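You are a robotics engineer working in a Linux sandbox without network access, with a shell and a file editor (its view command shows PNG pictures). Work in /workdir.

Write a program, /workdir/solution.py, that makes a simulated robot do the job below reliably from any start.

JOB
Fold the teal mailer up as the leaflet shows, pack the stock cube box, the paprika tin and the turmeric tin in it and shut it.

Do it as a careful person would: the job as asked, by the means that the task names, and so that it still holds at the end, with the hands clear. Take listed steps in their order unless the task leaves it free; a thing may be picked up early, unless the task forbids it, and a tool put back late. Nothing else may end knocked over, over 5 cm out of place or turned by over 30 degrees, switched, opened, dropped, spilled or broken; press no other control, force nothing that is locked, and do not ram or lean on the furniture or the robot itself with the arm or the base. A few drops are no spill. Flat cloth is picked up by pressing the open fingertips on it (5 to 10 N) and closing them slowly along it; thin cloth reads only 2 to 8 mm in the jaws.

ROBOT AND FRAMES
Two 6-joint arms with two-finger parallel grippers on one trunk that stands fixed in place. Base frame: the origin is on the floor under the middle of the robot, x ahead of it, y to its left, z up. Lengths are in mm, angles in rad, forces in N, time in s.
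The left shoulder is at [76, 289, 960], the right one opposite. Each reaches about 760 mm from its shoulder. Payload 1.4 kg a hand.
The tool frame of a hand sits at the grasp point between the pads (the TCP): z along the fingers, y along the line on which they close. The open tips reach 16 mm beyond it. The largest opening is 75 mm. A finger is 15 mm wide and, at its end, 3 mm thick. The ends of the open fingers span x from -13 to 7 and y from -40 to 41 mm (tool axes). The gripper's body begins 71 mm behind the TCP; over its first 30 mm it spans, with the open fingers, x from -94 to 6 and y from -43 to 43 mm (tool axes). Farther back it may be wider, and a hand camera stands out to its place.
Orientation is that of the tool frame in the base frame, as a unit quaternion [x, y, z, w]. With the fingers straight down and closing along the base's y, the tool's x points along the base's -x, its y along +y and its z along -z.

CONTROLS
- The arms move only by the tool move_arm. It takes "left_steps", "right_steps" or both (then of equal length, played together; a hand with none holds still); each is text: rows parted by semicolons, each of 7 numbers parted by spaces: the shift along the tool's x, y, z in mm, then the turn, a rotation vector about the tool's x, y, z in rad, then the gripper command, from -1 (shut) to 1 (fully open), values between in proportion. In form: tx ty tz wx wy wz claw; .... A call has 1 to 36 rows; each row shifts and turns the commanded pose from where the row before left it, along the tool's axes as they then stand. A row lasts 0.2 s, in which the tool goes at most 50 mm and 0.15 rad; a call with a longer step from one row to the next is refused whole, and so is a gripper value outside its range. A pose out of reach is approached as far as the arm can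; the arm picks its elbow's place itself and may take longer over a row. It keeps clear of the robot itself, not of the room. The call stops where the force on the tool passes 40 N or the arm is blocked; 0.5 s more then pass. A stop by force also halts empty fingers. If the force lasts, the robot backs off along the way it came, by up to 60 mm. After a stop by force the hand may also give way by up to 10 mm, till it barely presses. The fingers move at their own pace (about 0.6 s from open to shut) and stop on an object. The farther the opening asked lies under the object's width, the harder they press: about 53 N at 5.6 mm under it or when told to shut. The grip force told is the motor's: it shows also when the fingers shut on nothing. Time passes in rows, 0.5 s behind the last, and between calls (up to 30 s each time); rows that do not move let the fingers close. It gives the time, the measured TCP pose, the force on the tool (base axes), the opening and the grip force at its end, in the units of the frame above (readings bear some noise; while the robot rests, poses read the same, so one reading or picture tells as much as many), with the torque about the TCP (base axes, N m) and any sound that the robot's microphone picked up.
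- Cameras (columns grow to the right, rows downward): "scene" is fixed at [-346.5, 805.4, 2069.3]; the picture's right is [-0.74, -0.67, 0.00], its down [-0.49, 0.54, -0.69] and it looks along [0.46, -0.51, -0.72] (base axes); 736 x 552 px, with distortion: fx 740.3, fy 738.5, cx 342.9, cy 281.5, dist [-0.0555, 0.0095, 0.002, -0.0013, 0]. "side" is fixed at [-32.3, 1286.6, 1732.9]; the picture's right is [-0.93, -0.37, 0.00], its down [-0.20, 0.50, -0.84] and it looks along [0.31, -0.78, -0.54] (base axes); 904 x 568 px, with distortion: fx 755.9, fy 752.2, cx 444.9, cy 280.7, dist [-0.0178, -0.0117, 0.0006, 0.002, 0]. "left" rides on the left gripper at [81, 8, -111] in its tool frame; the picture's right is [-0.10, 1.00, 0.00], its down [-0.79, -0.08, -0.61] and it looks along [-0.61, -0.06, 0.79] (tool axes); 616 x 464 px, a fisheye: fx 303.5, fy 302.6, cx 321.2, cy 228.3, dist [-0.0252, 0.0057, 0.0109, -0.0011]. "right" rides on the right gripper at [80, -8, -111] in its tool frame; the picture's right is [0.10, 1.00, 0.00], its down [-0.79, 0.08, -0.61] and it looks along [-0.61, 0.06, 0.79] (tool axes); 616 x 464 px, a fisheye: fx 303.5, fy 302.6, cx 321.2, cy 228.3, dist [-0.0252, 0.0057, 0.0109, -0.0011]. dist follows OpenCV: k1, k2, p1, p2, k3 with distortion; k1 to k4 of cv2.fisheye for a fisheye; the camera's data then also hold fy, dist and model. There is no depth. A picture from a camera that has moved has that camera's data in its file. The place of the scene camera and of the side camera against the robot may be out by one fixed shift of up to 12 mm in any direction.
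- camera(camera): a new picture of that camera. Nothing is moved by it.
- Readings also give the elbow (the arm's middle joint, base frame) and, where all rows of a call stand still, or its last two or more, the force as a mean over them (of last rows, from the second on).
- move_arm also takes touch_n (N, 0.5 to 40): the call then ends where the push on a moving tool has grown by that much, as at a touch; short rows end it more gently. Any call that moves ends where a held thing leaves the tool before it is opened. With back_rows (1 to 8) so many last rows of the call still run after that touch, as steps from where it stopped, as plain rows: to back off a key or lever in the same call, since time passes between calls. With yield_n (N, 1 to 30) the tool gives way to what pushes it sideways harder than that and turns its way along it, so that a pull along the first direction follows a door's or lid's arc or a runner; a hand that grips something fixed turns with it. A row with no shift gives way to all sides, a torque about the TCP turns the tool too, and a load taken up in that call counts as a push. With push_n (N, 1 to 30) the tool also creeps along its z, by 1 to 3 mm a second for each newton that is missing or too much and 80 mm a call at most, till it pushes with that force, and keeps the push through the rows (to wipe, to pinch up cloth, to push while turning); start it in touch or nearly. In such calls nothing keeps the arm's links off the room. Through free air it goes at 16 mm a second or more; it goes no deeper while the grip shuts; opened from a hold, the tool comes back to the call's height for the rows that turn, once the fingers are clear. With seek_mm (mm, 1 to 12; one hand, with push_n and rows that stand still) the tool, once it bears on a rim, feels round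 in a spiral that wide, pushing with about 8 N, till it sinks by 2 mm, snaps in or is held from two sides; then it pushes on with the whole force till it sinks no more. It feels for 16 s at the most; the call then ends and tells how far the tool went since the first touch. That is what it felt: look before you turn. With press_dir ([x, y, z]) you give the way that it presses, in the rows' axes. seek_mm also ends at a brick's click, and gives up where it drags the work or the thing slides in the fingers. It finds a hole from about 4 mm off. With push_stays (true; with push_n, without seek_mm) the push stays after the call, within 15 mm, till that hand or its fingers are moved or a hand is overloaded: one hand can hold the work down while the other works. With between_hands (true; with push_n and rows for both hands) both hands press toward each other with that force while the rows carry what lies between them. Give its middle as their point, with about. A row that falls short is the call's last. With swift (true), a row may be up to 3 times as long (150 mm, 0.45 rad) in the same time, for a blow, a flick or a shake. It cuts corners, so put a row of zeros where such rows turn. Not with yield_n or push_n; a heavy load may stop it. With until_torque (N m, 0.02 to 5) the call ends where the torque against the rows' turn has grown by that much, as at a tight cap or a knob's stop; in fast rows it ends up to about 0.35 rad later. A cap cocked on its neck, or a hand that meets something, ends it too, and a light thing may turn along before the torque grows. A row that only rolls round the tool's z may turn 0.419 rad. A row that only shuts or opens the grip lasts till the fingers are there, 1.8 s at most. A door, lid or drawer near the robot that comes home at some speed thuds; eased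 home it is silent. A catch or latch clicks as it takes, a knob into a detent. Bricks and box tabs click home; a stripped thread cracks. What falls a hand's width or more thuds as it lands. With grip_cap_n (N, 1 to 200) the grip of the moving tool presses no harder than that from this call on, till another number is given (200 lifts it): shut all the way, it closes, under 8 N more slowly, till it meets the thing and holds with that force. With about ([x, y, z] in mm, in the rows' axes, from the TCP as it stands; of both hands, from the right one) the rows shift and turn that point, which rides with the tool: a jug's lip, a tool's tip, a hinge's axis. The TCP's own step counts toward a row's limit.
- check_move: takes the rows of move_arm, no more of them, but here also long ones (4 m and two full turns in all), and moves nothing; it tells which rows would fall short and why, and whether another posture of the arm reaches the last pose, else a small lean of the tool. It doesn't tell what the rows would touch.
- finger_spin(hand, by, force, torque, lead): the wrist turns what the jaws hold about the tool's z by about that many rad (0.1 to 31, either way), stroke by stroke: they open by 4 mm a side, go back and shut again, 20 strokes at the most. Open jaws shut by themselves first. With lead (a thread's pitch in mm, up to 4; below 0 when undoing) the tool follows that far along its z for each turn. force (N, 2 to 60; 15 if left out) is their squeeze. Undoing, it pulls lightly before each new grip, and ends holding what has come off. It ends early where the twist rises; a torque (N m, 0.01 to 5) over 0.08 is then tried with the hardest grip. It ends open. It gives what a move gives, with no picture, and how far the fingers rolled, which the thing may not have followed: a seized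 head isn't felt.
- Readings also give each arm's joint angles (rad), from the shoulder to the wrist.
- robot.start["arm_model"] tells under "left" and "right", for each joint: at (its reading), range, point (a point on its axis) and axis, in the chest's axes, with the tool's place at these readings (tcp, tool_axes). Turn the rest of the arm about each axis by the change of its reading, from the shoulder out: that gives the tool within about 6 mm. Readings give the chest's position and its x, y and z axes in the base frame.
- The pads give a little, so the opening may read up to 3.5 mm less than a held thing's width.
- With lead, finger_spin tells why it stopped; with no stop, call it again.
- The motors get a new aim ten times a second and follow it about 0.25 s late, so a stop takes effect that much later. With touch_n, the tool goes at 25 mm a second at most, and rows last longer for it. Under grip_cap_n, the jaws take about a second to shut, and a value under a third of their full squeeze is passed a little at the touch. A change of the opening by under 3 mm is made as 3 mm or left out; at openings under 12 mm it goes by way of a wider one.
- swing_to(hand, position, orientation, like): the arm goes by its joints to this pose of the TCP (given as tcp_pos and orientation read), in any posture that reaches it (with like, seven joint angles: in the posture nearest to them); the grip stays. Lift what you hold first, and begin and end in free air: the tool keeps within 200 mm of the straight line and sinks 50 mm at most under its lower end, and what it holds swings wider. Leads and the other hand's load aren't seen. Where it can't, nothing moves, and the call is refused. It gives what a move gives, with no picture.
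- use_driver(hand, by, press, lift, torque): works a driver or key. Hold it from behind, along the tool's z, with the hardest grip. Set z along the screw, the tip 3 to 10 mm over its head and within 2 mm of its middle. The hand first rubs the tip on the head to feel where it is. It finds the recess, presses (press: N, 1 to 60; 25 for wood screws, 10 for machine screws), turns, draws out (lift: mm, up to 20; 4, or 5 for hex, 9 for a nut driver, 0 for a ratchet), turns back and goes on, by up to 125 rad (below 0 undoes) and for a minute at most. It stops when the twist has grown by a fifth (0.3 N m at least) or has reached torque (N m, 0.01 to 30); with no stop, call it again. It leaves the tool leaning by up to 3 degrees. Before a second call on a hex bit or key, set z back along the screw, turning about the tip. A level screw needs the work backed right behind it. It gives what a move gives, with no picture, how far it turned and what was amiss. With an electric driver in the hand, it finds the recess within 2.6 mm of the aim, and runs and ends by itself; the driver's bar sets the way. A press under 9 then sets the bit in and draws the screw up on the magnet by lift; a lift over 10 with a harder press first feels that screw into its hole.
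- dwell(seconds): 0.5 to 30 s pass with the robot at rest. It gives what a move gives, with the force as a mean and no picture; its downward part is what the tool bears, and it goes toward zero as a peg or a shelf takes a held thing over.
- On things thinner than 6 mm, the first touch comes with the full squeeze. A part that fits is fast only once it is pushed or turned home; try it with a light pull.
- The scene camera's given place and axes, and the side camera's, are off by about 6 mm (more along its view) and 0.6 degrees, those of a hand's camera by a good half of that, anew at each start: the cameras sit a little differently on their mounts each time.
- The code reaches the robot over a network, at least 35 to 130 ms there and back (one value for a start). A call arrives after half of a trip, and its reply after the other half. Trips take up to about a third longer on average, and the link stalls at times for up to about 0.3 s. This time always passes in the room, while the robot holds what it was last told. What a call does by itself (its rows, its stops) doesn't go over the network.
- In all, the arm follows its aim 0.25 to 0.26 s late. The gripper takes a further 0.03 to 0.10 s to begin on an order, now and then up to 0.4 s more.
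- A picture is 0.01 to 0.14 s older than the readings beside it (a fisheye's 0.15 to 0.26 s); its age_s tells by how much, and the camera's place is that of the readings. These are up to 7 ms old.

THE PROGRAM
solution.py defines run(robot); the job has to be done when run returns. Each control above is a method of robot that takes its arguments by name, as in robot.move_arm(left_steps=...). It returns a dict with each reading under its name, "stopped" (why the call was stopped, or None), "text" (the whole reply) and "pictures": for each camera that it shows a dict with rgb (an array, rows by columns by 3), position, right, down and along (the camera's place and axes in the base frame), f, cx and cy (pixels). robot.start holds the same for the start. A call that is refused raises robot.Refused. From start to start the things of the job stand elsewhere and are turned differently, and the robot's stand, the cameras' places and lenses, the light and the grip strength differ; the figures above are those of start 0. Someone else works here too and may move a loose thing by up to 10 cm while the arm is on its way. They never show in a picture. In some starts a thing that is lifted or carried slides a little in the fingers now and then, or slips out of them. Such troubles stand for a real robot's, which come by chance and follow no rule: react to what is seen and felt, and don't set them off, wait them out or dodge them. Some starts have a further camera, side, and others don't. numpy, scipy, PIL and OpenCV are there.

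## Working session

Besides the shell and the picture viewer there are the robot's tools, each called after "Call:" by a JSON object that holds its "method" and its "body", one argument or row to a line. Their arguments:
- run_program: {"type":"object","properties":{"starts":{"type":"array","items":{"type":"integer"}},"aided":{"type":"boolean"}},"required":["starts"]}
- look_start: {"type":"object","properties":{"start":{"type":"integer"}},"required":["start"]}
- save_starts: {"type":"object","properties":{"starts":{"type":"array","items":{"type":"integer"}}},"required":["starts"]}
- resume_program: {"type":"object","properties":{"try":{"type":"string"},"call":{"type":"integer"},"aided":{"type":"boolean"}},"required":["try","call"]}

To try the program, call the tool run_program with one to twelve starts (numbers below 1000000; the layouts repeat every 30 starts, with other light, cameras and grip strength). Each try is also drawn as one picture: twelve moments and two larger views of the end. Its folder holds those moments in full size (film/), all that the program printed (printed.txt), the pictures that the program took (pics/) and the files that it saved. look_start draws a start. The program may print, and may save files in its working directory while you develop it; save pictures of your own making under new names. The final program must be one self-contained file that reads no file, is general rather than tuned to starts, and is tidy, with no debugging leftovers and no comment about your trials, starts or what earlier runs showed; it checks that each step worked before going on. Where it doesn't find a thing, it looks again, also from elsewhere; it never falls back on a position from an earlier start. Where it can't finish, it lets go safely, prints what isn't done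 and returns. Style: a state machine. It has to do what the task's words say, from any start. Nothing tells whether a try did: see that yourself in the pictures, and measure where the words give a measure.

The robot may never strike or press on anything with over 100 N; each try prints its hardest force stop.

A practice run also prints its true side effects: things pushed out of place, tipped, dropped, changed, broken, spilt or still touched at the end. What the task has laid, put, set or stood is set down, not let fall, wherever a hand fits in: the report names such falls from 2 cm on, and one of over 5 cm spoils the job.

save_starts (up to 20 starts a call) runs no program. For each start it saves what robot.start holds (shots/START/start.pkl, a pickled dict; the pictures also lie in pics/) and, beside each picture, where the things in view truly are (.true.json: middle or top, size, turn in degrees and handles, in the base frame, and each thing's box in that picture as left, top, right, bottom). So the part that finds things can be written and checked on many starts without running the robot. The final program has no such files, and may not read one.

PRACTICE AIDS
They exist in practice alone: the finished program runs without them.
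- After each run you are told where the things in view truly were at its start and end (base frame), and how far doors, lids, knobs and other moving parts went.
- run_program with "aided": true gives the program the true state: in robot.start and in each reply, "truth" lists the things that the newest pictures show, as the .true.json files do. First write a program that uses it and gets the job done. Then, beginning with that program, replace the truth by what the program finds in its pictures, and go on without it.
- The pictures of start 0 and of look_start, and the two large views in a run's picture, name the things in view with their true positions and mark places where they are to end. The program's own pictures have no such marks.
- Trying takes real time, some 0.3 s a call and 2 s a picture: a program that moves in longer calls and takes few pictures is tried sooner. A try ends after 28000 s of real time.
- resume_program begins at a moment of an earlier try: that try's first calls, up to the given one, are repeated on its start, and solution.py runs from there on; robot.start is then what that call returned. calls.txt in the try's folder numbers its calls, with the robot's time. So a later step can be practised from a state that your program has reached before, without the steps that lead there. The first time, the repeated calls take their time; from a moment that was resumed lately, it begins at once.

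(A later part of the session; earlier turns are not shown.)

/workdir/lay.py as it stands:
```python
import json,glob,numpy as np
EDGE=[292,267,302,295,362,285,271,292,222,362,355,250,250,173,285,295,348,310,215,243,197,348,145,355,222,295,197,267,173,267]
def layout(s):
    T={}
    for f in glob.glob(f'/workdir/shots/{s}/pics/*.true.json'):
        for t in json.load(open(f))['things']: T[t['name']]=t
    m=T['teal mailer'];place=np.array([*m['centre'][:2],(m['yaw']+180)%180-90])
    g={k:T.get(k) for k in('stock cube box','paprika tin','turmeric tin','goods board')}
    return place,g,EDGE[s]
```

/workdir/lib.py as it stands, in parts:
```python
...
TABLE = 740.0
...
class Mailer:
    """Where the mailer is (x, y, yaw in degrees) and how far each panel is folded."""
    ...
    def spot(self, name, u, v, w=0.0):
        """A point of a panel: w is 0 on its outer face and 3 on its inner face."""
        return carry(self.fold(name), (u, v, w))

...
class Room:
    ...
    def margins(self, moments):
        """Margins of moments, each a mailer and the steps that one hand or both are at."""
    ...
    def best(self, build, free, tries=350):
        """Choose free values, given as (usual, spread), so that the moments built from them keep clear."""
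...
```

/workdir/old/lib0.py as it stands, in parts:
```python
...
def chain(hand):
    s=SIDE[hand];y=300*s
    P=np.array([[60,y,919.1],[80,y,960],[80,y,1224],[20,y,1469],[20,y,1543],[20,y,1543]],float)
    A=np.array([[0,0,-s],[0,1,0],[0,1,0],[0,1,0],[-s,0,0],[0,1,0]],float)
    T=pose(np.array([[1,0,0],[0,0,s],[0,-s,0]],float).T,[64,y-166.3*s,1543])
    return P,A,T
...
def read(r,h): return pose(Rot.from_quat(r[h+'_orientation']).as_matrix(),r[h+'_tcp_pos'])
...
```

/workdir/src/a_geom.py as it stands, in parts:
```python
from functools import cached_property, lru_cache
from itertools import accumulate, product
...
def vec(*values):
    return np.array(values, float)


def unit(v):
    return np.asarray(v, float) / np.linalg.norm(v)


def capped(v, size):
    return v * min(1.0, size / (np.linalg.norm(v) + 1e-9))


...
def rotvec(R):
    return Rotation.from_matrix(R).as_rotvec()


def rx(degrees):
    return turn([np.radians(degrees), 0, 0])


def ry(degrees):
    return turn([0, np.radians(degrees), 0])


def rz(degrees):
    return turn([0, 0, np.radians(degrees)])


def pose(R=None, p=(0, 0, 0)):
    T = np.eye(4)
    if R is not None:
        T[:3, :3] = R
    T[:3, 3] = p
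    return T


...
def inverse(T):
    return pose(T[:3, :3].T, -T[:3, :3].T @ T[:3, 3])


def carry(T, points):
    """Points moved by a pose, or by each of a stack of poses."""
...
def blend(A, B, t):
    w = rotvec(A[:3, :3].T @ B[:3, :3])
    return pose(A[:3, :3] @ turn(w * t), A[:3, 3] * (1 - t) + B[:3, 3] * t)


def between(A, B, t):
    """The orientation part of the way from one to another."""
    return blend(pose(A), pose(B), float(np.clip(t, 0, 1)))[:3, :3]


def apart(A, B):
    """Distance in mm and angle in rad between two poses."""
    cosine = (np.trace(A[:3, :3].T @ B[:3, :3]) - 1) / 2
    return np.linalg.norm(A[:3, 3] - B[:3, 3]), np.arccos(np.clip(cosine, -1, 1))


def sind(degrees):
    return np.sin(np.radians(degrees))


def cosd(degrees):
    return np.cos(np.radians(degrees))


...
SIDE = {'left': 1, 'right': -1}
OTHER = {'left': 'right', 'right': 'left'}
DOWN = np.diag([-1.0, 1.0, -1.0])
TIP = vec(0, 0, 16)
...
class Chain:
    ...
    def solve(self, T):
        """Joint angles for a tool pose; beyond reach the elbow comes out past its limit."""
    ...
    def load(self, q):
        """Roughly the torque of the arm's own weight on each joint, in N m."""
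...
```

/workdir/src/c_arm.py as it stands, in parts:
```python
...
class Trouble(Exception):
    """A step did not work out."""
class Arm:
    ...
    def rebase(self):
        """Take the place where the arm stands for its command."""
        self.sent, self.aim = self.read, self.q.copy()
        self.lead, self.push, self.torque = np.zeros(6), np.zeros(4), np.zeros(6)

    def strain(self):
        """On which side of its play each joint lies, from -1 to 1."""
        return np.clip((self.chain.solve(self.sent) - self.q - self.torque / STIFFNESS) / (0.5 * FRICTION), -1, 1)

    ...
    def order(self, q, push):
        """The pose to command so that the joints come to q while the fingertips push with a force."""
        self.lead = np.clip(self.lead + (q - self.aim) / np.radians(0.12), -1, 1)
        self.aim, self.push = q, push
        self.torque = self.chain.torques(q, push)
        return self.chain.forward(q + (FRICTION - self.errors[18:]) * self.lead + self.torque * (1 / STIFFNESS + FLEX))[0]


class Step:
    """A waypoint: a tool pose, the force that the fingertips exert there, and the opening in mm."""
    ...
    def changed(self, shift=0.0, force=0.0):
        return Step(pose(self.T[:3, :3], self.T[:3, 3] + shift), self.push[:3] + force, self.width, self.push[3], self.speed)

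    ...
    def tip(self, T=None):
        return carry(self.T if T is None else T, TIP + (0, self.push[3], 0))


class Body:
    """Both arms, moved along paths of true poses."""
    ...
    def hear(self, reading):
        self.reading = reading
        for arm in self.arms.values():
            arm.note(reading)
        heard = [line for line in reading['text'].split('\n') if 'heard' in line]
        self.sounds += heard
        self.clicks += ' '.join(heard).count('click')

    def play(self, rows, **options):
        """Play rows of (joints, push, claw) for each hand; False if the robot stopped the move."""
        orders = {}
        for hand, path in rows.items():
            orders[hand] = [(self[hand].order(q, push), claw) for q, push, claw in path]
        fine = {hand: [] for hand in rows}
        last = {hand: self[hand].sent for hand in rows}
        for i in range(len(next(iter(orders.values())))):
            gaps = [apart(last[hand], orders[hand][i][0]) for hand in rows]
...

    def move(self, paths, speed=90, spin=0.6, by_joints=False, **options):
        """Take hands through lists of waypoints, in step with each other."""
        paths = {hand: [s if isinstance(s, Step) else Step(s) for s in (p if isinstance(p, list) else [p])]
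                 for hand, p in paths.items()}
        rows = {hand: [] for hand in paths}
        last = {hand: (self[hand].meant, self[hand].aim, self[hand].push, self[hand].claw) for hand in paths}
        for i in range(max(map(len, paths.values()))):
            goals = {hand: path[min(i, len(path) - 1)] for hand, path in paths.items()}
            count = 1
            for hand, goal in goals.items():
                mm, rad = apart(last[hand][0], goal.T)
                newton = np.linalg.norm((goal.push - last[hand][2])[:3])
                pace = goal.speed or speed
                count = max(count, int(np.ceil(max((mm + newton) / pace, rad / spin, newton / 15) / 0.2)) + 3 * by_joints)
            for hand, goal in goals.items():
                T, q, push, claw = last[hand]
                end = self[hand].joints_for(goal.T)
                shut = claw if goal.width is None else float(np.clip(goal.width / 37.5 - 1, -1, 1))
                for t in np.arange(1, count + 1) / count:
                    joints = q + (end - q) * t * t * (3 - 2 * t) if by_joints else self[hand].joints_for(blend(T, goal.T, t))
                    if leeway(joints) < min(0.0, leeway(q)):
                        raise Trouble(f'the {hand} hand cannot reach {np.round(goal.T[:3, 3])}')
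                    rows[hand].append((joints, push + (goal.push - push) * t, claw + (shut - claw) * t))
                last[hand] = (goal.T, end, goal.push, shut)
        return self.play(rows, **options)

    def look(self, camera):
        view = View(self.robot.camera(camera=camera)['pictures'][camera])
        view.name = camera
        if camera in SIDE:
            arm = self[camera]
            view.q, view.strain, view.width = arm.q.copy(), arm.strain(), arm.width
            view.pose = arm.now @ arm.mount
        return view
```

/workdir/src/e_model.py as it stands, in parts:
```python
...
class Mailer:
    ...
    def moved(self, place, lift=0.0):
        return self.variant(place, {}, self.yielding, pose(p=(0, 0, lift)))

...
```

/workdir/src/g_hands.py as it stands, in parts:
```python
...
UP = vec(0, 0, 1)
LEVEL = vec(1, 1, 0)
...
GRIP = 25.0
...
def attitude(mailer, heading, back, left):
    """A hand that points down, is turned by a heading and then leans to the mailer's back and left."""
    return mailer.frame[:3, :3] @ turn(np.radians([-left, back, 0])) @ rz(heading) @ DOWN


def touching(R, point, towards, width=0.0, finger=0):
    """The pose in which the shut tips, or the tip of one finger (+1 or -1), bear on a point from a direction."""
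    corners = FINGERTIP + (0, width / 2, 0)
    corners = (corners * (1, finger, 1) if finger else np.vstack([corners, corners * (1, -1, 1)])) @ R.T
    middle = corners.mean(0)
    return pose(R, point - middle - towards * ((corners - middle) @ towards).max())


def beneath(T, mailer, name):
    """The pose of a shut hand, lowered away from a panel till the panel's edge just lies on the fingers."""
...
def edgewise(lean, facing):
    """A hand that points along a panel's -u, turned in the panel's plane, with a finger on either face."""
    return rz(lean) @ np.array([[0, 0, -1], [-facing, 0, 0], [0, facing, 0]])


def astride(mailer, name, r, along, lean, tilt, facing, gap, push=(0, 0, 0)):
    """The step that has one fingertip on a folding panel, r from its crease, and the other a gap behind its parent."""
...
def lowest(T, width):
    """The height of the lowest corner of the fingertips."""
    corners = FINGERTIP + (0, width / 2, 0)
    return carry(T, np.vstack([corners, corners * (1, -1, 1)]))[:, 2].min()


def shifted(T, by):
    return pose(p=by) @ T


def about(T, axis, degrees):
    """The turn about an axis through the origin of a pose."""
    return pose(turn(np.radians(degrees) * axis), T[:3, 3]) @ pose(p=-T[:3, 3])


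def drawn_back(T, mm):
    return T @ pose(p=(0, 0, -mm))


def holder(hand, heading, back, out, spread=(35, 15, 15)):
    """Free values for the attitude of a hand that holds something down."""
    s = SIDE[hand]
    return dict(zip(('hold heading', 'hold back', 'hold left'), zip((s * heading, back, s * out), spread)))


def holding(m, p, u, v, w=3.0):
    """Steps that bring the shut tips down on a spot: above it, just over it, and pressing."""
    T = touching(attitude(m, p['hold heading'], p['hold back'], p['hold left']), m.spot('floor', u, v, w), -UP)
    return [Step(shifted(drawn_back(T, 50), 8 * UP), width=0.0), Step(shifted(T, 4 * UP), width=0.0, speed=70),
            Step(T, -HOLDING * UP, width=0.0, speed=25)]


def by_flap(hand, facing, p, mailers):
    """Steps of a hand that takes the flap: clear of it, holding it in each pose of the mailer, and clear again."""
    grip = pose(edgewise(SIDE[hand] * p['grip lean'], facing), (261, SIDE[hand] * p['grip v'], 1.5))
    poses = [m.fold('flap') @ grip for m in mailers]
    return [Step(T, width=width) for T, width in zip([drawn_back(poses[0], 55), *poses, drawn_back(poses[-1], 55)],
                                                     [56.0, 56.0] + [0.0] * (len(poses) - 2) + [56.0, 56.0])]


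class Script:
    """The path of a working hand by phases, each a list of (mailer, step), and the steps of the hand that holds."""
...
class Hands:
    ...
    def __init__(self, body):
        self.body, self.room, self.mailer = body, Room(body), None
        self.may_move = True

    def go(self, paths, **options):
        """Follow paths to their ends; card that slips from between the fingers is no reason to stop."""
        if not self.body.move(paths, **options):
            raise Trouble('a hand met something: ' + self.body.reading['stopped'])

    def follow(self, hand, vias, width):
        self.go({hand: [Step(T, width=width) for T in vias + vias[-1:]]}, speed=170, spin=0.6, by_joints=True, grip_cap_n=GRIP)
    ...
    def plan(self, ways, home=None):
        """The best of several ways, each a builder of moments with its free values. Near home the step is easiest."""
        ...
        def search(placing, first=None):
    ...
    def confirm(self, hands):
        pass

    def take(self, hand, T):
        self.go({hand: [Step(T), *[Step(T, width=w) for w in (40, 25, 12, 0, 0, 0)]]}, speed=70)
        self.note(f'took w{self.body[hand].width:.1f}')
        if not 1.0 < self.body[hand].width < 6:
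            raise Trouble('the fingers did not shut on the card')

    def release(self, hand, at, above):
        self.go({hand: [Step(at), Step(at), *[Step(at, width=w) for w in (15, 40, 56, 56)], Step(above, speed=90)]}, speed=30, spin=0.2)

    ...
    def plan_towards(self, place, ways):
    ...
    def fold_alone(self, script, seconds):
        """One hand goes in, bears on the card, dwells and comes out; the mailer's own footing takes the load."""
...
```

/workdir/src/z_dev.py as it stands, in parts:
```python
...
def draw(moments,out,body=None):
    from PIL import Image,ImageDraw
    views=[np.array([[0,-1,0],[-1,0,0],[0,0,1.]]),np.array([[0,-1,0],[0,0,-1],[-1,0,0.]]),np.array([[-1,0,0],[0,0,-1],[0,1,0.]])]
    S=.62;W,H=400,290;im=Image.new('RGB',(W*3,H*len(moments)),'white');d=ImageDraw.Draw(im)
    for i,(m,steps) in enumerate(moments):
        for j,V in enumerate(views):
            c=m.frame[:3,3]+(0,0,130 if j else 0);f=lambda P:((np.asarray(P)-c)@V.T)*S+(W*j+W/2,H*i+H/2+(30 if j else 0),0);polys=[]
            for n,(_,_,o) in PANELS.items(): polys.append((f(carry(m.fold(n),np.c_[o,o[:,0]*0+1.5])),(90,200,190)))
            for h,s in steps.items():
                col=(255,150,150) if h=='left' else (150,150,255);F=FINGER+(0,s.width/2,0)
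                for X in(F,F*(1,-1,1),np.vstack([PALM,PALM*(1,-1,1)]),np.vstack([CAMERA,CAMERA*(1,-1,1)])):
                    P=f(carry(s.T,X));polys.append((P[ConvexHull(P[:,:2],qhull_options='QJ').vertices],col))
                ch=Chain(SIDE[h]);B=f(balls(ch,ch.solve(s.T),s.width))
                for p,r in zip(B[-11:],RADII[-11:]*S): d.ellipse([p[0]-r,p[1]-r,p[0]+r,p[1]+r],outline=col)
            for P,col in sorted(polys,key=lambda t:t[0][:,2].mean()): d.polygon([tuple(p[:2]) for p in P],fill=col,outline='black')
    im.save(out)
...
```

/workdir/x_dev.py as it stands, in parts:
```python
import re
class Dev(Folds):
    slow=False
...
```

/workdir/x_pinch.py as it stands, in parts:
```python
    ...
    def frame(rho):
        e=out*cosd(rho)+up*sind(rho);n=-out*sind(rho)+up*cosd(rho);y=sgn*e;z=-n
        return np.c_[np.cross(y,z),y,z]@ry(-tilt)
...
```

```bash
cd /workdir && python3 - <<'EOF'
s=open('src/c_arm.py').read()
i=s.index('    def play(self, rows');k=s.index('    def move(self, paths')
s=s[:i]+'''    def dwell(self, seconds):
        self.hear(self.robot.dwell(seconds=seconds))

    def play(self, rows, **options):
        """Play rows of (joints, push, claw) for one hand or both. Something slipping from the fingers does not end them."""
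        orders = [{hand: (arm.order(*rows[hand][i][:2]), rows[hand][i][2]) if hand in rows else (arm.sent, arm.claw)
                   for hand, arm in self.arms.items()} for i in range(len(next(iter(rows.values()))))]
        slips = 0
        while orders:
            text, left_after = {hand: [] for hand in SIDE}, []
            while len(left_after) < 36 and (not left_after or left_after[-1]):
                rest = left_after[-1] if left_after else orders
                gaps = [apart(self[hand].sent, T) for hand, (T, _) in rest[0].items()]
                parts = int(max(max(mm / 48, rad / 0.145) for mm, rad in gaps)) + 1
                for hand, (T, claw) in rest[0].items():
                    arm, T = self[hand], blend(self[hand].sent, T, 1 / parts)
                    D = inverse(arm.sent) @ T
                    text[hand].append(' '.join(f'{v:.5f}' for v in (*D[:3, 3], *rotvec(D[:3, :3]), claw)))
                    arm.sent, arm.claw = T, claw
                left_after.append(rest[parts == 1:])
            self.hear(self.robot.move_arm(**{hand + '_steps': ';'.join(text[hand]) for hand in SIDE}, **options))
            short = [line for line in self.reading['text'].split('\\n') if 'out of reach' in line]
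            stop = short[0] if short else self.reading['stopped']
            slipped = re.search(r'row (\\d+).*left the tool', stop or '')
            if slipped and slips < 5:
                slips, orders = slips + 1, ([orders] + left_after)[int(slipped[1]) - 1]
                for arm in self.arms.values():
                    arm.sent = arm.read
            elif stop:
                for arm in self.arms.values():
                    arm.rebase()
                raise Trouble(stop)
            else:
                orders = left_after[-1]

'''+s[k:]
s=s.replace('''        last = {hand: (self[hand].meant, self[hand].aim, self[hand].push, self[hand].claw) for hand in paths}
''','''        last = {hand: (self[hand].meant, self[hand].aim, self[hand].push, self[hand].claw) for hand in paths}
''').replace("        return self.play(rows, **options)","        self.play(rows, **options)")
s=s.replace("view.q, view.strain, view.width = arm.q.copy(), arm.strain(), arm.width","view.q, view.strain, view.width = arm.q.copy(), arm.strain(), arm.width")
open('src/c_arm.py','w').write(s)
s=open('src/a_geom.py').read()
s=s.replace('from functools import','import re\nfrom functools import')
open('src/a_geom.py','w').write(s)
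s=open('src/g_hands.py').read()
s=s.replace('''    def go(self, paths, **options):
        """Follow paths to their ends; card that slips from between the fingers is no reason to stop."""
        if not self.body.move(paths, **options):
            raise Trouble('a hand met something: ' + self.body.reading['stopped'])

''','').replace("        self.may_move = True\n","        self.go, self.may_move = body.move, True\n")
open('src/g_hands.py','w').write(s)
EOF
cat > src/h_folds.py <<'EOF'


# ---------------------------------------------------------------- the folds

def springs_to(angle):
    """Where a crease comes to rest after it has been held at an angle."""
    return max(0.0, 0.62 * angle - 6)


def resists(mailer, name, length, start):
    """Torque in N mm with which a crease of some length, at rest at a start angle, pushes back."""
    return length * np.clip(0.06 * (mailer.angles[name] - start), 0.0, 1.6)


def mirrored(place, hand):
    return vec(place[0], SIDE[hand] * place[1], SIDE[hand] * place[2])


class Folds(Hands):

    def drag_to(self, place, press=5):
        """Slide the flat mailer to another place with the shut tips of both hands on its floor."""
        m, arms = self.mailer, self.body.arms

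        def ways(goal):
            def build(m, p):
                stops = [m.moved(m.place + t * (goal - m.place)) for t in (0, 0.25, 0.5, 0.75, 1)]
                return [(stop, {hand: Step(touching(attitude(stops[2], s * p[hand + ' heading'], p[hand + ' back'], s * p[hand + ' out']),
                                                    stop.spot('floor', p[hand + ' u'], s * p[hand + ' v'], 3.0), -UP), -press * UP, 0.0)
                                for hand, s in SIDE.items()}) for stop in stops]
            return [(build, {f'{hand} {name}': value for hand in SIDE for name, value in
                             (('heading', (-60, 35)), ('back', (-8, 15)), ('out', (20, 15)), ('u', (-5, 15)), ('v', (66, 8)))})]
        moments = self.plan_towards(place, ways)
        path = [steps for _, steps in moments]
        self.arrive({hand: Step(shifted(drawn_back(step.T, 40), 8 * UP), width=0.0) for hand, step in path[0].items()})
        self.confirm(SIDE)
        self.go({hand: [Step(shifted(step.T, 4 * UP), speed=70), Step(step.T, step.push[:3], speed=25)] for hand, step in path[0].items()})
        start = {hand: path[0][hand].tip(arms[hand].now) for hand in SIDE}
        pull = {hand: 0.4 * press * capped(path[-1][hand].tip() - path[0][hand].tip(), 10) / 10 for hand in SIDE}
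        for steps in path[1:] + path[-1:] * 2:
            self.go({hand: steps[hand].changed(force=pull[hand]) for hand in SIDE}, speed=45)
            lag = {hand: (steps[hand].tip() - path[0][hand].tip() + start[hand] - steps[hand].tip(arms[hand].now)) * LEVEL for hand in SIDE}
            self.note(f'lag {lag["left"][:2]} {lag["right"][:2]}')
            pull = {hand: capped(pull[hand] + 0.12 * lag[hand], press) for hand in SIDE}
        ends = {hand: shifted(path[-1][hand].T, -lag[hand]) for hand in SIDE}
        self.go({hand: [Step(T, -press * UP), Step(shifted(T, 5 * UP)), Step(shifted(drawn_back(T, 40), 8 * UP))] for hand, T in ends.items()})
        self.mailer = Mailer(moments[-1][0].place, m.angles)

    def pinch_wing(self, hand='left', top=44, press=18):
        """Kink a flat wing up: one fingertip pins the lid behind the crease, the other pad lifts the wing's edge."""
        name, s, length, wide = f'{hand} wing', SIDE[hand], 49, 68.0

        def way(facing):
            def build(m, p):
                out = m.way(0, s, 0)

                def placed(behind, angle, gap=0.0):
                    dx = length * cosd(angle) + 1.5 * sind(angle) + behind + gap
                    dy = length * sind(angle) - 1.5 * cosd(angle) - 1.5 - (angle == 0)
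                    width, lifted = np.hypot(dx, dy), angle > 0
                    y, z = facing * (out * dx + UP * dy) / width, (out * dy - UP * dx) / width
                    R = np.c_[np.cross(y, z), y, z] @ ry(-p['tilt'])
                    corner = vec(np.clip(0.5 + p['tilt'], -5, 6), -facing * (width / 2 + 3 * lifted), 16)
                    T = pose(R, m.spot('floor', 187, s * 87, 3.0) - (behind + 3 * lifted) * out - R @ corner)
                    return m.bent({name: angle}, (name,)), Step(T, -press * UP, width - 3 * (gap == 0), -facing * width * (0.5 if lifted else 0.05))
                (flat, seat), room = placed(wide - length - 5.5, 0, 5.5), wide - length - 10
                path = [(flat, Step(shifted(seat.T, 40 * UP), width=wide)), (flat, seat), placed(room, 0)]
                path += [placed(room * (1 - top * t / 50), top * t) for t in (0.25, 0.5, 0.75, 1)] + [placed(room * (1 - top / 50), 0.45 * top)]
                return [(bent, {hand: step}) for bent, step in path]
            return build, {'tilt': (10, 14)}
        above, seat, pinch, *lift, lower = steps = [steps[hand] for _, steps in self.plan([way(s), way(-s)], mirrored(FLAT_HOME, hand))]
        self.make_room(hand, steps)
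        self.arrive({hand: above})
        self.confirm([hand])
        seat.speed, lower = 15, lower.changed(force=6 * UP)
        for step in lift + [lower]:
            step.width = length - 12
        self.go({hand: [Step(shifted(seat.T, 4 * UP), width=wide), seat]}, speed=60)
        self.go({hand: [pinch] * 4}, grip_cap_n=15)
        self.note(f'shut w{self.body[hand].width:.1f}')
        self.go({hand: lift}, spin=0.4, grip_cap_n=10)
        self.note(f'lifted w{self.body[hand].width:.1f}')
        if self.body[hand].width > length - 9:
            self.body.dwell(4)
        self.go({hand: lower}, spin=0.5)
        loose = Step(lower.T, lower.push[:3], min(75.0, self.body[hand].width + 3), lower.push[3])
        self.go({hand: [loose, loose, Step(shifted(lower.T, 6 * UP), speed=100), Step(shifted(lower.T, 40 * UP), width=75.0)]}, grip_cap_n=GRIP)
        self.mailer = Mailer(self.mailer.place, {**self.mailer.angles, name: 0.55 * top - 6})

    def raise_back(self, hand='left', top=160):
        """Slide the fingers under the kinked wing and the lid, lift the back wall and bend it far over."""
        s, wing, start = SIDE[hand], f'{hand} wing', self.mailer.angles['back']
        soft = (wing, f'{hand} back ear')

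        def build(m, p):
            def lying(lean, skew):
                return m.frame[:3, :3] @ rz(-s * skew) @ rx(-s * lean) @ rz(s * p['roll']) @ DOWN
            low, flat, last = lying(p['low lean'], p['skew']), lying(p['lean'], p['skew']), lying(p['end lean'], p['end skew'])
            inward, bearing, alone = [], [], []
            for v, w, speed in ((175, 45, None), (148, 7, None), (148, -3, 12), (146, 2, 20), (135, 2, 25), (124, 2, 25)):
                T = touching(low, carry(m.frame, (174, s * v, w)), -UP)
                inward.append((m.bent({}, soft), Step(T, width=0.0, speed=speed)))
            for v, push in ((104, 2), (86, 3.5)):
                T = touching(low, carry(m.frame, (174, s * v, 2.5)), -UP)
                bearing.append((m.bent({'back': 0}, soft + ('lid', 'flap')), Step(T, m.way(0, -push * s, 0), 0.0)))
            for angle, r, v in ((10, 114, 82), (24, 112, 80), (39, 108, 78), (55, 102, 74), (71, 92, 68),
                                (86, 78, 66), (102, 66, 66), (115, 57, 66), (126, 52, 66)):
                bent = m.bent({'back': angle, wing: 30, 'lid': 0.1 * max(0, r - 58)}, soft + ('lid',) * (r > 58))
                name = 'lid' if r > 58 else 'back'
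                R = between(low, flat, angle / 20) if angle < 80 else between(flat, last, (angle - 80) / 50)
                T = touching(R, bent.spot(name, 59 + r, s * v), bent.inward(name))
                push = resists(bent, 'back', 190, -6) / r * bent.inward('back') + m.way(0, -2 * s * (angle < 75), 0)
                bearing.append((bent, Step(T, push, 0.0)))
            for angle in np.linspace(127, top, 4):
                bent = m.bent({'back': angle, wing: 30, 'lid': 0}, soft)
                T = touching(last, bent.spot('back', 59 + 51, s * 66), bent.inward('back'))
                alone.append((bent, Step(T, m.way(-1, 0, np.interp(angle, (127, 140, top), (-7, -11, -16))), 0.0)))
            if start > 18:
                bearing = [(bent, step) for bent, step in bearing if bent.angles['back'] > start - 8]
                near = shifted(bearing[0][1].T, -np.interp(start, (20, 50), (12, 24)) * bearing[0][0].inward('back'))
                inward = [(m, Step(T, width=0.0)) for T in (drawn_back(near, 100), near)]
            rest = m.bent({'back': springs_to(top), wing: 20}, soft)
            outward = [(bent, Step(step.T, 0.3 * step.push[:3], 0.0)) for bent, step in bearing[-2::-1]
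                       if bent.angles['back'] > rest.angles['back']]
            clear = touching(flat, rest.spot('back', 59 + 80, s * 70, -14), rest.inward('back'))
            outward += [(rest, Step(clear, width=0.0)), (rest, Step(drawn_back(clear, 100), width=0.0))]
            return Script(hand, holding(m, p, p['hold u'], s * (66 - p['apart'])), inward, bearing, outward, alone)
        free = {'low lean': (54, 3), 'lean': (70, 2), 'skew': (-16, 4), 'roll': (-2, 4), 'end lean': (48, 8), 'end skew': (14, 8),
                'hold u': (4, 5), 'apart': (25, 12), **holder(OTHER[hand], -96, -47, 13, (12, 5, 10))}
        self.fold(self.plan([(build, free)], mirrored(FLAT_HOME, hand)), 8)

    def kink(self, name, top):
        """Give a flat wall a set: one hand pins it to the table, the other tips the mailer up by its flap."""
        rest, front = springs_to(top), name == 'front'

        def way(hand, facing):
            s, other = SIDE[hand], OTHER[hand]

            def build(m, p):
                clear, _, pin = holding(m, p, *((-75, s * p['along']) if front else (-p['along'], s * 120)))
                tipped = [m.tipped(name, angle) for angle in (*np.linspace(0, top, 4), (top + rest) / 2, rest)]
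                level = m.bent({name: rest}, (name,))
                return [(stop, {hand: step, other: grip}) for stop, step, grip in
                        zip([m, *tipped, level, level], [clear] + [pin] * 6 + [clear] * 2, by_flap(other, facing, p, tipped + [level]))]
            free = ({'along': (70, 15), **holder(hand, -30, -20, 50, (40, 12, 8)), 'grip lean': (43, 25), 'grip v': (28, 22)} if front else
                    {'along': (12, 10), **holder(hand, 0, -24, 46, (30, 12, 8)), 'grip lean': (80, 20), 'grip v': (50, 15)})
            return build, free
        hands = ('left', 'right') if front else (name.split()[0],)
        home = FRONT_HOME if front else mirrored(KINK_HOME, hands[0])
        moments = self.plan([way(hand, facing * SIDE[hand]) for facing in (1, -1) for hand in hands], home)
        hand, other = moments[0][1]
        clear, pin = moments[0][1][hand], moments[1][1][hand]
        near, (above, *held, down, away) = Step(shifted(pin.T, 4 * UP), speed=70), [steps[other].T for _, steps in moments]
        self.arrive(moments[0][1])
        self.confirm([hand, other])
        self.take(other, held[0])
        self.go({hand: [near, pin]})
        self.go({other: held[1:4], hand: pin}, speed=80, spin=0.35)
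        self.note(f'tipped F{self.body[hand].force}')
        self.body.dwell(5)
        self.go({other: held[4:], hand: pin}, speed=80, spin=0.35)
        self.go({hand: [near, clear]})
        self.note('free')
        self.go({other: down}, speed=80, spin=0.35)
        self.release(other, down, away)
        self.mailer = Mailer(self.mailer.place, moments[-1][0].angles)

    def press_front(self, top=158):
        """Get the fingers under the front wall and bend it far over, so that it stays upright."""
        start = self.mailer.angles['front']

        def way(hand):
            s = SIDE[hand]

            def build(m, p):
                first = attitude(m, p['heading'], p['back'], p['left'])
                last = attitude(m, p['heading'], p['end back'], p['end left'])

                def placed(angle, off=0.0):
                    bent = m.bent({'front': angle}, ('front',) * bool(angle < 70))
                    reach, normal = np.interp(angle, (35, 70, 110, 158), (39, 47, 48, 50)), bent.inward('front')
                    T = touching(between(first, last, (angle - 55) / 60), bent.spot('front', -59 - reach, p['v']), normal)
                    T = shifted(beneath(T, bent, 'front') if angle < 70 else T, -off * normal)
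                    push = resists(bent, 'front', 190, start - 5) / 48
                    push = np.interp(angle, (125, 140, 155), (push, 11, 17)) * unit(normal - np.interp(angle, (100, 135), (0, 0.4)) * UP)
                    return bent, Step(shifted(T, max(0, TABLE + 4 - lowest(T, 0.0)) * UP), (off == 0) * push, 0.0)
                bent, near = placed(start, 12)
                ahead = np.interp(start, (30, 60), (22, 0))
                inward = [(bent, Step(shifted(near.T, m.way(*by)), width=0.0)) for by in ((-15 - ahead, 0, 35), (-6 - ahead, 0, 2), (-6, 0, 0))]
                bearing = [placed(angle) for angle in np.linspace(start, top, int((top - start) / 15) + 2)]
                rest = springs_to(top)
                outward = [(bent, step.changed(force=-0.7 * step.push[:3])) for bent, step in bearing[-2::-1] if bent.angles['front'] > rest]
                bent, clear = placed(rest, 14)
                outward += [(bent, clear), (bent, Step(shifted(clear.T, m.way(-12, 10 * s, 40)), width=0.0))]
                return Script(hand, holding(m, p, p['hold u'], p['v'] - s * p['apart']), inward, bearing, outward)
            return build, {'heading': (-70 * s, 25), 'back': (-47, 4), 'left': (25 * s, 12), 'end back': (-35, 10), 'end left': (42 * s, 10),
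                           'v': (0, 20), 'hold u': (14, 4), 'apart': (30, 12), **holder(OTHER[hand], -88, -5, 46, (15, 8, 8))}
        self.fold(self.plan([way('left'), way('right')], FRONT_HOME), 8)

    def turn_ear(self, hand, end, top=145):
        name, s, e = f'{hand} {end} ear', SIDE[hand], 1 if end == 'back' else -1
        start = self.mailer.angles[name]

        def build(m, p):
            def lying(lean, skew):
                return m.frame[:3, :3] @ rz(-s * e * skew) @ rx(-s * lean) @ rz(s * p['roll']) @ DOWN
            first, last = lying(p['lean'], p['skew']), lying(p['end lean'], p['end skew'])

            def placed(angle, off=0.0):
                bent = m.bent({name: angle}, (name,))
                point = bent.spot(name, e * (59 + np.interp(angle, (80, top), (p['height'], 14))), s * (95 + 42), -off)
                T = touching(between(first, last, angle / top), point, bent.inward(name))
                return bent, Step(T, (off == 0) * resists(bent, name, 55, start - 10) / 42 * bent.inward(name), 0.0)
            bearing = [placed(angle) for angle in np.linspace(start, top, int((top - start) / 20) + 2)]
            near = placed(start, 12)[1]
            inward = [(m, Step(drawn_back(near.T, 60), width=0.0)), (m, near)]
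            outward = [placed(angle, 3) for angle in np.linspace(top - 10, springs_to(top), 3)] + [placed(springs_to(top), 15)]
            outward.append((outward[-1][0], Step(drawn_back(outward[-1][1].T, 60), width=0.0)))
            return Script(hand, holding(m, p, p['hold u'], -s * p['apart']), inward, bearing, outward)
        free = {'lean': (48, 12), 'skew': (15 - 11 * e, 15), 'roll': (20, 25), 'end lean': (48 + 7 * e, 15), 'end skew': (-12 - 19 * e, 20),
                'height': (24, 3), 'hold u': (0, 10), 'apart': (35, 15), **holder(OTHER[hand], -70, -11, 22)}
        self.fold(self.plan([(build, free)], mirrored(EAR_HOME, hand)), 6)

    def roll_side(self, hand):
        """Lift a side over its ears, roll its inner wall down with one finger while the other backs it, and snap it home."""
        s, angles = SIDE[hand], self.mailer.angles
        outer, top, inner = (f'{hand} {part}' for part in ('outer', 'top', 'inner'))
        soft = (outer, top, inner, f'{hand} front ear', f'{hand} back ear')
        first, kink = min(angles[outer] + 2, 80), angles[top] + angles[inner]

        def build(m, p):
            def shaped(up, over):
                strip = np.clip(over - 22, 0.3 * over, 79)
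                return m.bent({outer: up, top: strip, inner: over - strip}, soft)

            def lying(lean, tilt):
                return m.frame[:3, :3] @ rx(-s * lean) @ ry(tilt) @ DOWN
            low, u, bearing = lying(p['lean'], p['low tilt']), p['u'], []
            for up in np.linspace(first, 88, int((88 - first) / 15) + 2):
                bent = shaped(up, kink + np.interp(up, (first, first + 15, first + 75), (0, 6, 18)))
                R = between(lying(40, p['tilt']), low, np.interp(up, (40, 88), (1, 0)))
                T = touching(R, bent.spot(inner, u, s * (163.2 + 38)), bent.inward(inner))
                bearing.append((bent, Step(beneath(T, bent, inner), min(2.5, 1 + (up - first) / 15) * bent.inward(inner), 0.0)))
            T = shifted(bearing[0][1].T, -8 * m.inward(inner))
            T = shifted(T, max(0, TABLE + 5 - lowest(T, 0.0)) * UP)
            inward = [(m.bent({}, soft), Step(shifted(T, m.way(0, s * v, w)), width=0.0)) for v, w in ((45, 40), (30, 0), (0, 0))]
            for over, lean, r, gap in ((25, 38, 38, 12), (44, 35, 38, 10), (62, 30, 38, 8), (80, 22, 36, 6), (98, 15, 34, 4), (116, 8, 34, 3),
                                       (134, 3, 36, 2), (150, 0, 38, 1), (166, 0, 38, 0), (180, 0, 38, 0)):
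                bent, R = shaped(90, over), lying(lean, p['tilt'])
                point = bent.spot(inner, u, s * (163.2 + r))
                width = min(75, (99.7 + gap - (point - m.frame[:3, 3]) @ m.way(0, s, 0)) / cosd(lean))
                T = touching(R, point, bent.inward(inner), width, -s)
                down = np.interp(over, (50, 110, 150, 170), (2, 4, 2, 0))
                if over > kink + 12:
                    bearing.append((bent, Step(T, m.way(0, -2.5 * s * (over < 100), -down), width, -s * width / 2)))
            done = shaped(90, 180)
            T = pose(R, done.spot('floor', u, s * 95, 23)) @ pose(p=-TIP)
            if kink > 150:
                inward, bearing = [(done, Step(drawn_back(T, mm), width=50.0)) for mm in (60, 0)], []
            snapped = about(T @ pose(p=TIP - (0, 0, 26)), m.way(s, 0, 0), 22) @ T
            outward = [(done, Step(T, width=26.0))] * 3 + [(done, Step(drawn_back(T, 70), width=26.0))]
            return Script(hand, holding(m, p, p['hold u'], -s * p['apart']), inward, bearing + [(done, Step(T, width=0.0))], outward,
                          finish=[(done, Step(snapped, width=10.0))])
        free = {'lean': (48, 6), 'low tilt': (-8, 15), 'tilt': (-22, 10), 'u': (0, 6), 'hold u': (0, 10), 'apart': (35, 15),
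                **holder(OTHER[hand], -60, -13, 28)}
        script, clicks = self.plan([(build, free)], mirrored(ROLL_HOME, hand)), self.body.clicks + 2
        self.fold(script, lambda hand, hold: self.snap(hand, hold, clicks))
        return self.body.clicks >= clicks

    def snap(self, hand, hold, clicks):
        """Squeeze the rolled wall and rock its top inward till its tabs have clicked home. Gives where the fingertips held it."""
        arm, axis = self.body[hand], self.mailer.way(SIDE[hand], 0, 0)
        for _ in range(3):
            T = arm.now
            self.go({hand: [Step(T, width=0.0)] * 3, OTHER[hand]: hold})
            self.note(f'squeezed w{arm.width:.1f}')
            if arm.width < 12:
                break
        for angle in (7, 13, 19, 25):
            if self.body.clicks < clicks:
                rocked = about(T @ pose(p=TIP - (0, 0, 26)), axis, angle) @ T
                self.go({hand: [Step(rocked, -(4 + angle / 4) * UP)] * 2, OTHER[hand]: hold})
                self.note(f'rocked {angle} w{arm.width:.1f}')
        return carry(T, TIP)

    def twist(self, hands, name, top, lid=0.0):
        """Take a wing or the flap between the fingers and turn it about its crease, while the lid leans by some angle."""
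        start, upright = self.mailer.angles[name], self.mailer.angles['lid']
        rest = start + np.sign(top - start) * springs_to(abs(top - start))
        back = upright + np.sign(lid) * springs_to(abs(lid))

        def way(hand, facing):
            s = SIDE[hand]

            def build(m, p):
                grip = pose(edgewise(s * p['lean'], facing), (265, s * p['along'], 1.5) if name == 'flap' else (p['along'], s * 118, 1.5))

                def placed(angle, leaning, width=0.0, away=0.0):
                    bent = m.bent({name: angle, 'lid': leaning}, (name,))
                    return bent, Step(drawn_back(bent.fold(name) @ grip, away), width=width)
                inward = [placed(start, upright, 45.0, 50)] + [placed(start, upright, width) for width in (45.0, 15.0, 0.0)]
                bearing = [placed(start + (top - start) * t, upright + lid * t) for t in np.linspace(0, 1, int(abs(top - start) / 22) + 2)]
                outward = [placed((top + rest) / 2, (upright + lid + back) / 2), placed(rest, back), placed(rest, back, 15.0),
                           placed(rest, back, 30.0), placed(rest, back, 30.0, 50)]
                return Script(hand, holding(m, p, p['hold u'], -s * p['apart']), inward, bearing, outward)
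            free = ({'lean': (42, 10), 'along': (70, 4), 'apart': (22, 12), **holder(OTHER[hand], 0, -31, 2)} if name == 'flap' else
                    {'lean': (45, 20), 'along': (190, 5), 'apart': (40, 12), **holder(OTHER[hand], -60, -13, 20)})
            return build, {**free, 'hold u': (-3, 10)}
        self.fold(self.plan([way(hand, facing * SIDE[hand]) for facing in (1, -1) for hand in hands], mirrored(LID_HOME, hands[0])), 5)

    def crimp_wing(self, hand):
        """One finger sweeps a wing over; then both press it flat against the lid."""
        name, s = f'{hand} wing', SIDE[hand]
        start, lid = self.mailer.angles[name], self.mailer.angles['lid']

        def build(m, p):
            def placed(angle, push=1, free=0.0):
                bent = m.bent({name: angle, 'lid': lid + np.interp(angle - start, (0, 20, 90), (0, 4, 2))}, (name, 'lid'))
                normal, lean = bent.inward(name), np.interp(angle, (60, 150), (p['lean'], 0))
                r, gap = np.interp(angle, (30, 80, 130), (41, 38, 34)), np.interp(angle, (0, 60, 100, 130), (25, 12, 5, 0))
                force = push * resists(bent, name, 103, start - 8) / 38 * (normal + bent.inward('lid') * max(0, -cosd(angle)))
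                return bent, astride(bent, name, r, s * p['along'], lean, p['tilt'], s, gap + 2 * free, force).changed(-free * normal)
            bearing = [placed(angle) for angle in np.linspace(start, 170, int((170 - start) / 20) + 2)]
            (bent, flat), near, (rest, clear) = bearing[-1], placed(start, 0, 10)[1], placed(103, 0, 10)
            inward = [(m, Step(drawn_back(near.T, 55), width=near.width)), (m.bent({}, (name,)), near)]
            outward = [placed(140, 0, 2), (rest, clear), (rest, Step(drawn_back(clear.T, 55), width=clear.width))]
            return Script(hand, holding(m, p, p['hold u'], -s * p['apart']), inward, bearing + [(bent, Step(flat.T, width=0.0))], outward)
        free = {'tilt': (47, 8), 'along': (-172, 3), 'lean': (10, 6), 'hold u': (-4, 10), 'apart': (35, 12), **holder(OTHER[hand], 0, -33, 3)}
        self.fold(self.plan([(build, free)], mirrored(WING_HOME, hand)), 8)

    def tucking(self, hand):
        """One hand stands behind the box. The other, astride lid and flap, steers the flap in behind the front wall."""
        s, lid, flap = SIDE[hand], self.mailer.angles['lid'], self.mailer.angles['flap']

        def build(m, p):
            path = []
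            for angle, fold, r, gap, press in ((lid, flap, 36, 14, 0), (lid + 5, flap + 10, 36, 6, 0), (lid + 12, 100, 34, 3, 0),
                                               (26, 112, 32, 1, 0), (40, 115, 31, 1, 2), (52, 115, 30, 1, 4.5),
                                               (61, 115, 29, 1, 5.5), (66, 115, 28, 0, 5.5), (71, 113, 26, 0, 5)):
                if len(path) < 3 or angle > lid + 15 or angle > 70:
                    bent = m.bent({'lid': angle, 'flap': fold}, ('flap', 'lid'))
                    push = press * bent.inward('flap') + min(1, (angle - lid) / 12) * (2.5 * bent.inward('lid') - UP)
                    path.append((bent, astride(bent, 'flap', r, s * p['along'], max(14, angle - 12), p['tilt'], -s, gap, push)))
            near = path[0][1].changed(-8 * m.inward('flap'))
            inward = [(m, Step(drawn_back(near.T, 50), width=near.width)), (m, near)]
            last, rest = path[-1][1], m.bent({'lid': 74, 'flap': 99}, ('flap', 'lid'))
            T = shifted(last.T, m.way(-8, 0, 0))
            loose = [Step(T, -3 * UP, last.width + 16)] * 2 + [Step(drawn_back(T, mm), width=last.width + 16) for mm in (10, 60)]
            return Script(hand, holding(m, p, 68, s * p['along'], 0.0), inward, path, [(rest, step) for step in loose])
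        return build, {'tilt': (47, 12), 'along': (-20, 12), **holder(OTHER[hand], -16, 15, 44)}

    def tuck(self):
        self.fold(self.plan([self.tucking(hand) for hand in SIDE], PACK_HOME), 0.5)

    def press_lid(self):
        start = min(self.mailer.angles['lid'], 85)

        def way(hand):
            def build(m, p):
                R = attitude(m, SIDE[hand] * p['heading'], p['back'], SIDE[hand] * p['out'])

                def placed(angle, push=0.0, off=0.0):
                    bent = m.bent({'lid': angle, 'flap': 180 - angle}, ('lid', 'flap'))
                    return bent, Step(touching(R, bent.spot('lid', 117 + 88, 0, -off), bent.inward('lid')), -push * UP, 0.0)
                bearing = [placed(start + (90 - start) * t, push) for t, push in ((0, 2), (0.35, 5), (0.7, 7), (1, 9), (1, 14))]
                return Script(hand, None, [placed(start, 0, 45), placed(start, 0, 8)], bearing, [placed(90, 0, 5), placed(90, 0, 60)])
            return build, {'heading': (-40, 30), 'back': (-5, 10), 'out': (10, 10)}
        self.fold_alone(self.plan([way(hand) for hand in SIDE]), 10)


FLAT_HOME, FRONT_HOME, EAR_HOME = vec(375, 95, 0), vec(460, 0, 0), vec(430, 0, 0)
KINK_HOME, ROLL_HOME = vec(430, 0, 0), vec(430, 0, 0)
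LID_HOME, WING_HOME, PACK_HOME = vec(400, 0, 0), vec(390, 0, 0), vec(400, 30, 0)
EOF
cat > off.py <<'EOF'
exec(open('/workdir/lib.py').read());exec(open('/workdir/src/z_dev.py').read());exec(open('/workdir/lay.py').read())
import time
st=pickle.load(open('/workdir/shots/11/start.pkl','rb'))
class R_: start=st
class Planned(Exception): pass
class Off(Folds):
    quiet=False
    def note(s,t):
        if not s.quiet: print('  ',t,flush=True)
    def arrive(s,g): raise Planned
    def make_room(s,*a): raise Planned
def offline(place,angles={},far=700,edge=250,cls=None):
    b=Body(R_);b.robot=None;j=(cls or Off)(b);j.mailer=Mailer(place).bent(angles);j.room.far=far;j.room.edge=edge
    for h in SIDE: b[h].aim=b[h].chain.solve(pose(DOWN,(270,450*SIDE[h],950)));b[h].width=0
    return j
def attempt(j,op):
    try: op(j)
    except Planned: return 'ok'
    except Misplaced as e: return e.args[0]
    except Trouble as e: return str(e)
KINDS=[f'{h}:{n}' for h in 'lr' for n in 'joint trunk easel table card things edge'.split()]+['arms','berth']
def worst(room,M,below=9):
    g=room.margins(list(M));return ' '.join(f'{n}={v:.0f}@{i}' for n,v,i in zip(KINDS,g.min(0),g.argmin(0)) if v<below)
def ways_of(j,op):
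    got=[]
    def grab(ways,home=None): got.extend(ways);raise Planned
    j.plan=grab;attempt(j,op);del j.plan;return got
def tune(op,angles,place,loose=(80,150,40),options=None,start={},wide=1.5,far=700,edge=250,rounds=25,tag=''):
    j=offline(place,angles,far,edge);m=j.mailer
    for k,(build,free) in enumerate(ways_of(j,op)):
        if options and k not in options: continue
        f={n:(start.get(n,a),b*wide) for n,(a,b) in free.items()};f.update({n:(a,max(b,1e-3)) for n,a,b in zip(('x','y','yaw'),place,loose)})
        made=lambda p:build(m.moved([p['x'],p['y'],p['yaw']]),p);t=time.time()
        c,g,p=j.room.best(made,f,rounds=rounds);j.moments=list(made(p))
        print(f'{tag} way{k} cost {c:.1f} m{g:.1f} {time.time()-t:.0f}s',' '.join(f'{n}={v:.0f}' for n,v in p.items()),'|',worst(j.room,j.moments),flush=True)
    return j
def show(j,idx,out='/tmp/plan.png'): draw([j.moments[i] for i in idx],out)
WALLS={'front':85,'back':87,'left wing':20};EARS={**WALLS,**{f'{h} {e} ear':86 for h in SIDE for e in('front','back')}}
def rolled(h): return {h+' outer':90,h+' top':80,h+' inner':100,h+' front ear':90,h+' back ear':90}
BOX={'front':90,'back':90,**rolled('left'),**rolled('right')};HALF={**EARS,'front':90,'back':90,**rolled('right')}
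OPEN={**BOX,'flap':68,'left wing':103,'right wing':103,'lid':0}
OPS={'pinch':(lambda j:j.pinch_wing(),{}),'back':(lambda j:j.raise_back(),{'left wing':18}),
 'kinkF':(lambda j:j.kink('front',60),{'back':87,'left wing':20}),'front':(lambda j:j.press_front(),{'back':87,'left wing':20,'front':30}),
 'eLB':(lambda j:j.turn_ear('left','back'),WALLS),'eLF':(lambda j:j.turn_ear('left','front'),{**WALLS,'left back ear':86}),
 'eRB':(lambda j:j.turn_ear('right','back'),{**WALLS,'left back ear':86,'left front ear':86}),'eRF':(lambda j:j.turn_ear('right','front'),{**EARS,'right front ear':0}),
 'kinkR':(lambda j:j.kink('right outer',27),EARS),'rollR':(lambda j:j.roll_side('right'),{**EARS,'right outer':10}),
 'flatten':(lambda j:j.twist(['left'],'left wing',-22),HALF),
 'kinkL':(lambda j:j.kink('left outer',27),{**HALF,'left wing':-2}),'rollL':(lambda j:j.roll_side('left'),{**HALF,'left wing':-2,'left outer':10}),
 'flap':(lambda j:j.twist(['left','right'],'flap',118,-30),BOX),'wingR':(lambda j:j.crimp_wing('right'),{**BOX,'flap':68,'lid':-10}),
 'wingL':(lambda j:j.crimp_wing('left'),{**BOX,'flap':68,'lid':0,'right wing':103}),'tuck':(lambda j:j.tuck(),OPEN),'lid':(lambda j:j.press_lid(),{**OPEN,'lid':75,'flap':99})}
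EOF
sed -i 's/B=f(balls(ch,ch.solve(s.T),s.width))/B=f(balls(ch,ch.solve(s.T)[None],np.array([s.width]))[0])/; s/np.vstack(\[PALM,PALM\*(1,-1,1)\]),np.vstack(\[CAMERA,CAMERA\*(1,-1,1)\])/PALM,CAMERA/' src/z_dev.py
cat src/[a-y]_*.py > lib.py; cat > /tmp/t.py <<'EOF'
exec(open('off.py').read())
for n in sys.argv[1:]:
    op,A=OPS[n];tune(op,A,(375,95,0) if n in('pinch','back') else (430,0,0),tag=n,wide=1)
EOF
export OMP_NUM_THREADS=1; python3 /tmp/t.py pinch back kinkF front eLB eLF kinkR > /tmp/a.txt 2>&1 & python3 /tmp/t.py rollR flatten kinkL rollL flap wingR wingL tuck lid > /tmp/b.txt 2>&1; wait; cat /tmp/a.txt /tmp/b.txt
```

```text
pinch way0 cost 0.5 m10.4 0s tilt=22 x=357 y=49 yaw=-25 | 
pinch way1 cost 1.3 m9.9 0s tilt=1 x=310 y=6 yaw=45 | 
back way0 cost 0.3 m7.9 0s low lean=53 lean=70 skew=-16 roll=-2 end lean=46 end skew=15 hold u=4 apart=27 hold heading=96 hold back=-47 hold left=-12 x=376 y=95 yaw=-1 | l:table=8@2 l:card=8@15
kinkF way0 cost 21.4 m-1.5 0s along=88 hold heading=-2 hold back=-33 hold left=42 grip lean=42 grip v=28 x=443 y=2 yaw=-1 | l:table=8@1 l:card=1@4 r:joint=3@0 r:card=-2@6
kinkF way1 cost 33.6 m-10.8 0s along=66 hold heading=20 hold back=-19 hold left=-49 grip lean=43 grip v=28 x=429 y=5 yaw=-3 | l:joint=6@0 l:card=-2@3 r:card=-11@4
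kinkF way2 cost 20.8 m-1.5 0s along=82 hold heading=2 hold back=-36 hold left=39 grip lean=40 grip v=31 x=455 y=-2 yaw=1 | l:card=1@4 r:card=-2@4
kinkF way3 cost 34.7 m-11.3 0s along=67 hold heading=22 hold back=-18 hold left=-49 grip lean=41 grip v=29 x=422 y=18 yaw=-1 | l:joint=9@4 l:card=-2@3 r:card=-11@4
front way0 cost 16.4 m0.7 0s heading=-65 back=-44 left=22 end back=-33 end left=40 v=-8 hold u=15 apart=40 hold heading=91 hold back=-4 hold left=-46 x=446 y=-86 yaw=-4 | l:trunk=6@1 r:card=1@6
front way1 cost 6.7 m0.1 1s heading=61 back=-45 left=-19 end back=-34 end left=-42 v=-2 hold u=18 apart=35 hold heading=-81 hold back=-10 hold left=41 x=430 y=4 yaw=19 | l:card=0@9 r:table=7@12 arms=7@12
eLB way0 cost 5.0 m2.4 0s lean=50 skew=4 roll=20 end lean=51 end skew=-35 height=24 hold u=0 apart=34 hold heading=67 hold back=-11 hold left=-22 x=430 y=2 yaw=-1 | l:table=6@10 l:card=2@10 r:card=5@1
eLF way0 cost 4.9 m4.9 0s lean=48 skew=30 roll=31 end lean=39 end skew=17 height=24 hold u=0 apart=34 hold heading=67 hold back=-11 hold left=-22 x=430 y=2 yaw=-1 | l:card=5@11 r:card=5@1
kinkR way0 cost 15.1 m-1.5 0s along=13 hold heading=-2 hold back=-24 hold left=-46 grip lean=80 grip v=50 x=430 y=0 yaw=-0 | l:card=-2@3
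kinkR way1 cost 6.8 m4.4 0s along=13 hold heading=-1 hold back=-24 hold left=-45 grip lean=68 grip v=78 x=435 y=68 yaw=1 | l:card=4@2
rollR way0 cost 7.0 m3.8 0s lean=48 low tilt=-8 tilt=-27 u=-2 hold u=-0 apart=38 hold heading=-61 hold back=-14 hold left=36 x=440 y=4 yaw=0 | l:card=4@1 arms=7@21
flatten way0 cost 5.4 m3.2 0s lean=38 along=190 apart=40 hold heading=65 hold back=-13 hold left=-21 hold u=-3 x=423 y=57 yaw=-1 | l:joint=3@6 r:card=4@1
flatten way1 cost 5.4 m3.8 0s lean=45 along=190 apart=40 hold heading=69 hold back=-13 hold left=-22 hold u=-4 x=425 y=1 yaw=-0 | r:card=4@1
kinkL way0 cost 15.1 m-1.5 0s along=13 hold heading=2 hold back=-25 hold left=46 grip lean=80 grip v=50 x=430 y=0 yaw=-0 | r:card=-2@4
kinkL way1 cost 22.7 m-1.5 0s along=13 hold heading=2 hold back=-25 hold left=46 grip lean=80 grip v=72 x=484 y=11 yaw=5 | r:joint=0@4 r:card=-2@3
rollL way0 cost 41.2 m-4.8 0s lean=48 low tilt=-8 tilt=-25 u=-2 hold u=-0 apart=36 hold heading=58 hold back=-15 hold left=-33 x=434 y=0 yaw=-1 | l:card=3@18 r:card=-2@1 arms=-5@21
flap way0 cost 0.0 m10.3 0s lean=42 along=70 apart=22 hold heading=0 hold back=-31 hold left=-2 hold u=-3 x=430 y=0 yaw=0 | 
flap way1 cost 0.0 m9.9 0s lean=42 along=70 apart=22 hold heading=0 hold back=-31 hold left=2 hold u=-3 x=430 y=0 yaw=0 | 
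flap way2 cost 0.2 m9.1 0s lean=44 along=70 apart=24 hold heading=-2 hold back=-29 hold left=-1 hold u=-3 x=449 y=-60 yaw=9 | 
flap way3 cost 0.4 m6.3 0s lean=46 along=70 apart=21 hold heading=1 hold back=-29 hold left=8 hold u=-4 x=436 y=47 yaw=7 | r:joint=6@0
wingR way0 cost 8.8 m1.3 0s tilt=46 along=-171 lean=-1 hold u=-4 apart=35 hold heading=1 hold back=-32 hold left=2 x=417 y=114 yaw=5 | r:joint=1@11
wingL way0 cost 7.6 m3.1 0s tilt=47 along=-172 lean=10 hold u=-4 apart=33 hold heading=10 hold back=-35 hold left=-4 x=428 y=-2 yaw=1 | r:card=3@1
tuck way0 cost 3.2 m5.0 0s tilt=47 along=-15 hold heading=6 hold back=8 hold left=-49 x=427 y=-2 yaw=3 | l:joint=5@0 r:card=5@7
tuck way1 cost 2.0 m5.0 0s tilt=55 along=-19 hold heading=-9 hold back=14 hold left=44 x=410 y=22 yaw=0 | l:joint=6@0 l:card=5@6
lid way0 cost 0.0 m18.4 0s heading=-40 back=-5 out=10 x=430 y=0 yaw=0 | 
lid way1 cost 0.0 m18.4 0s heading=-40 back=-5 out=10 x=430 y=0 yaw=0 | 
```

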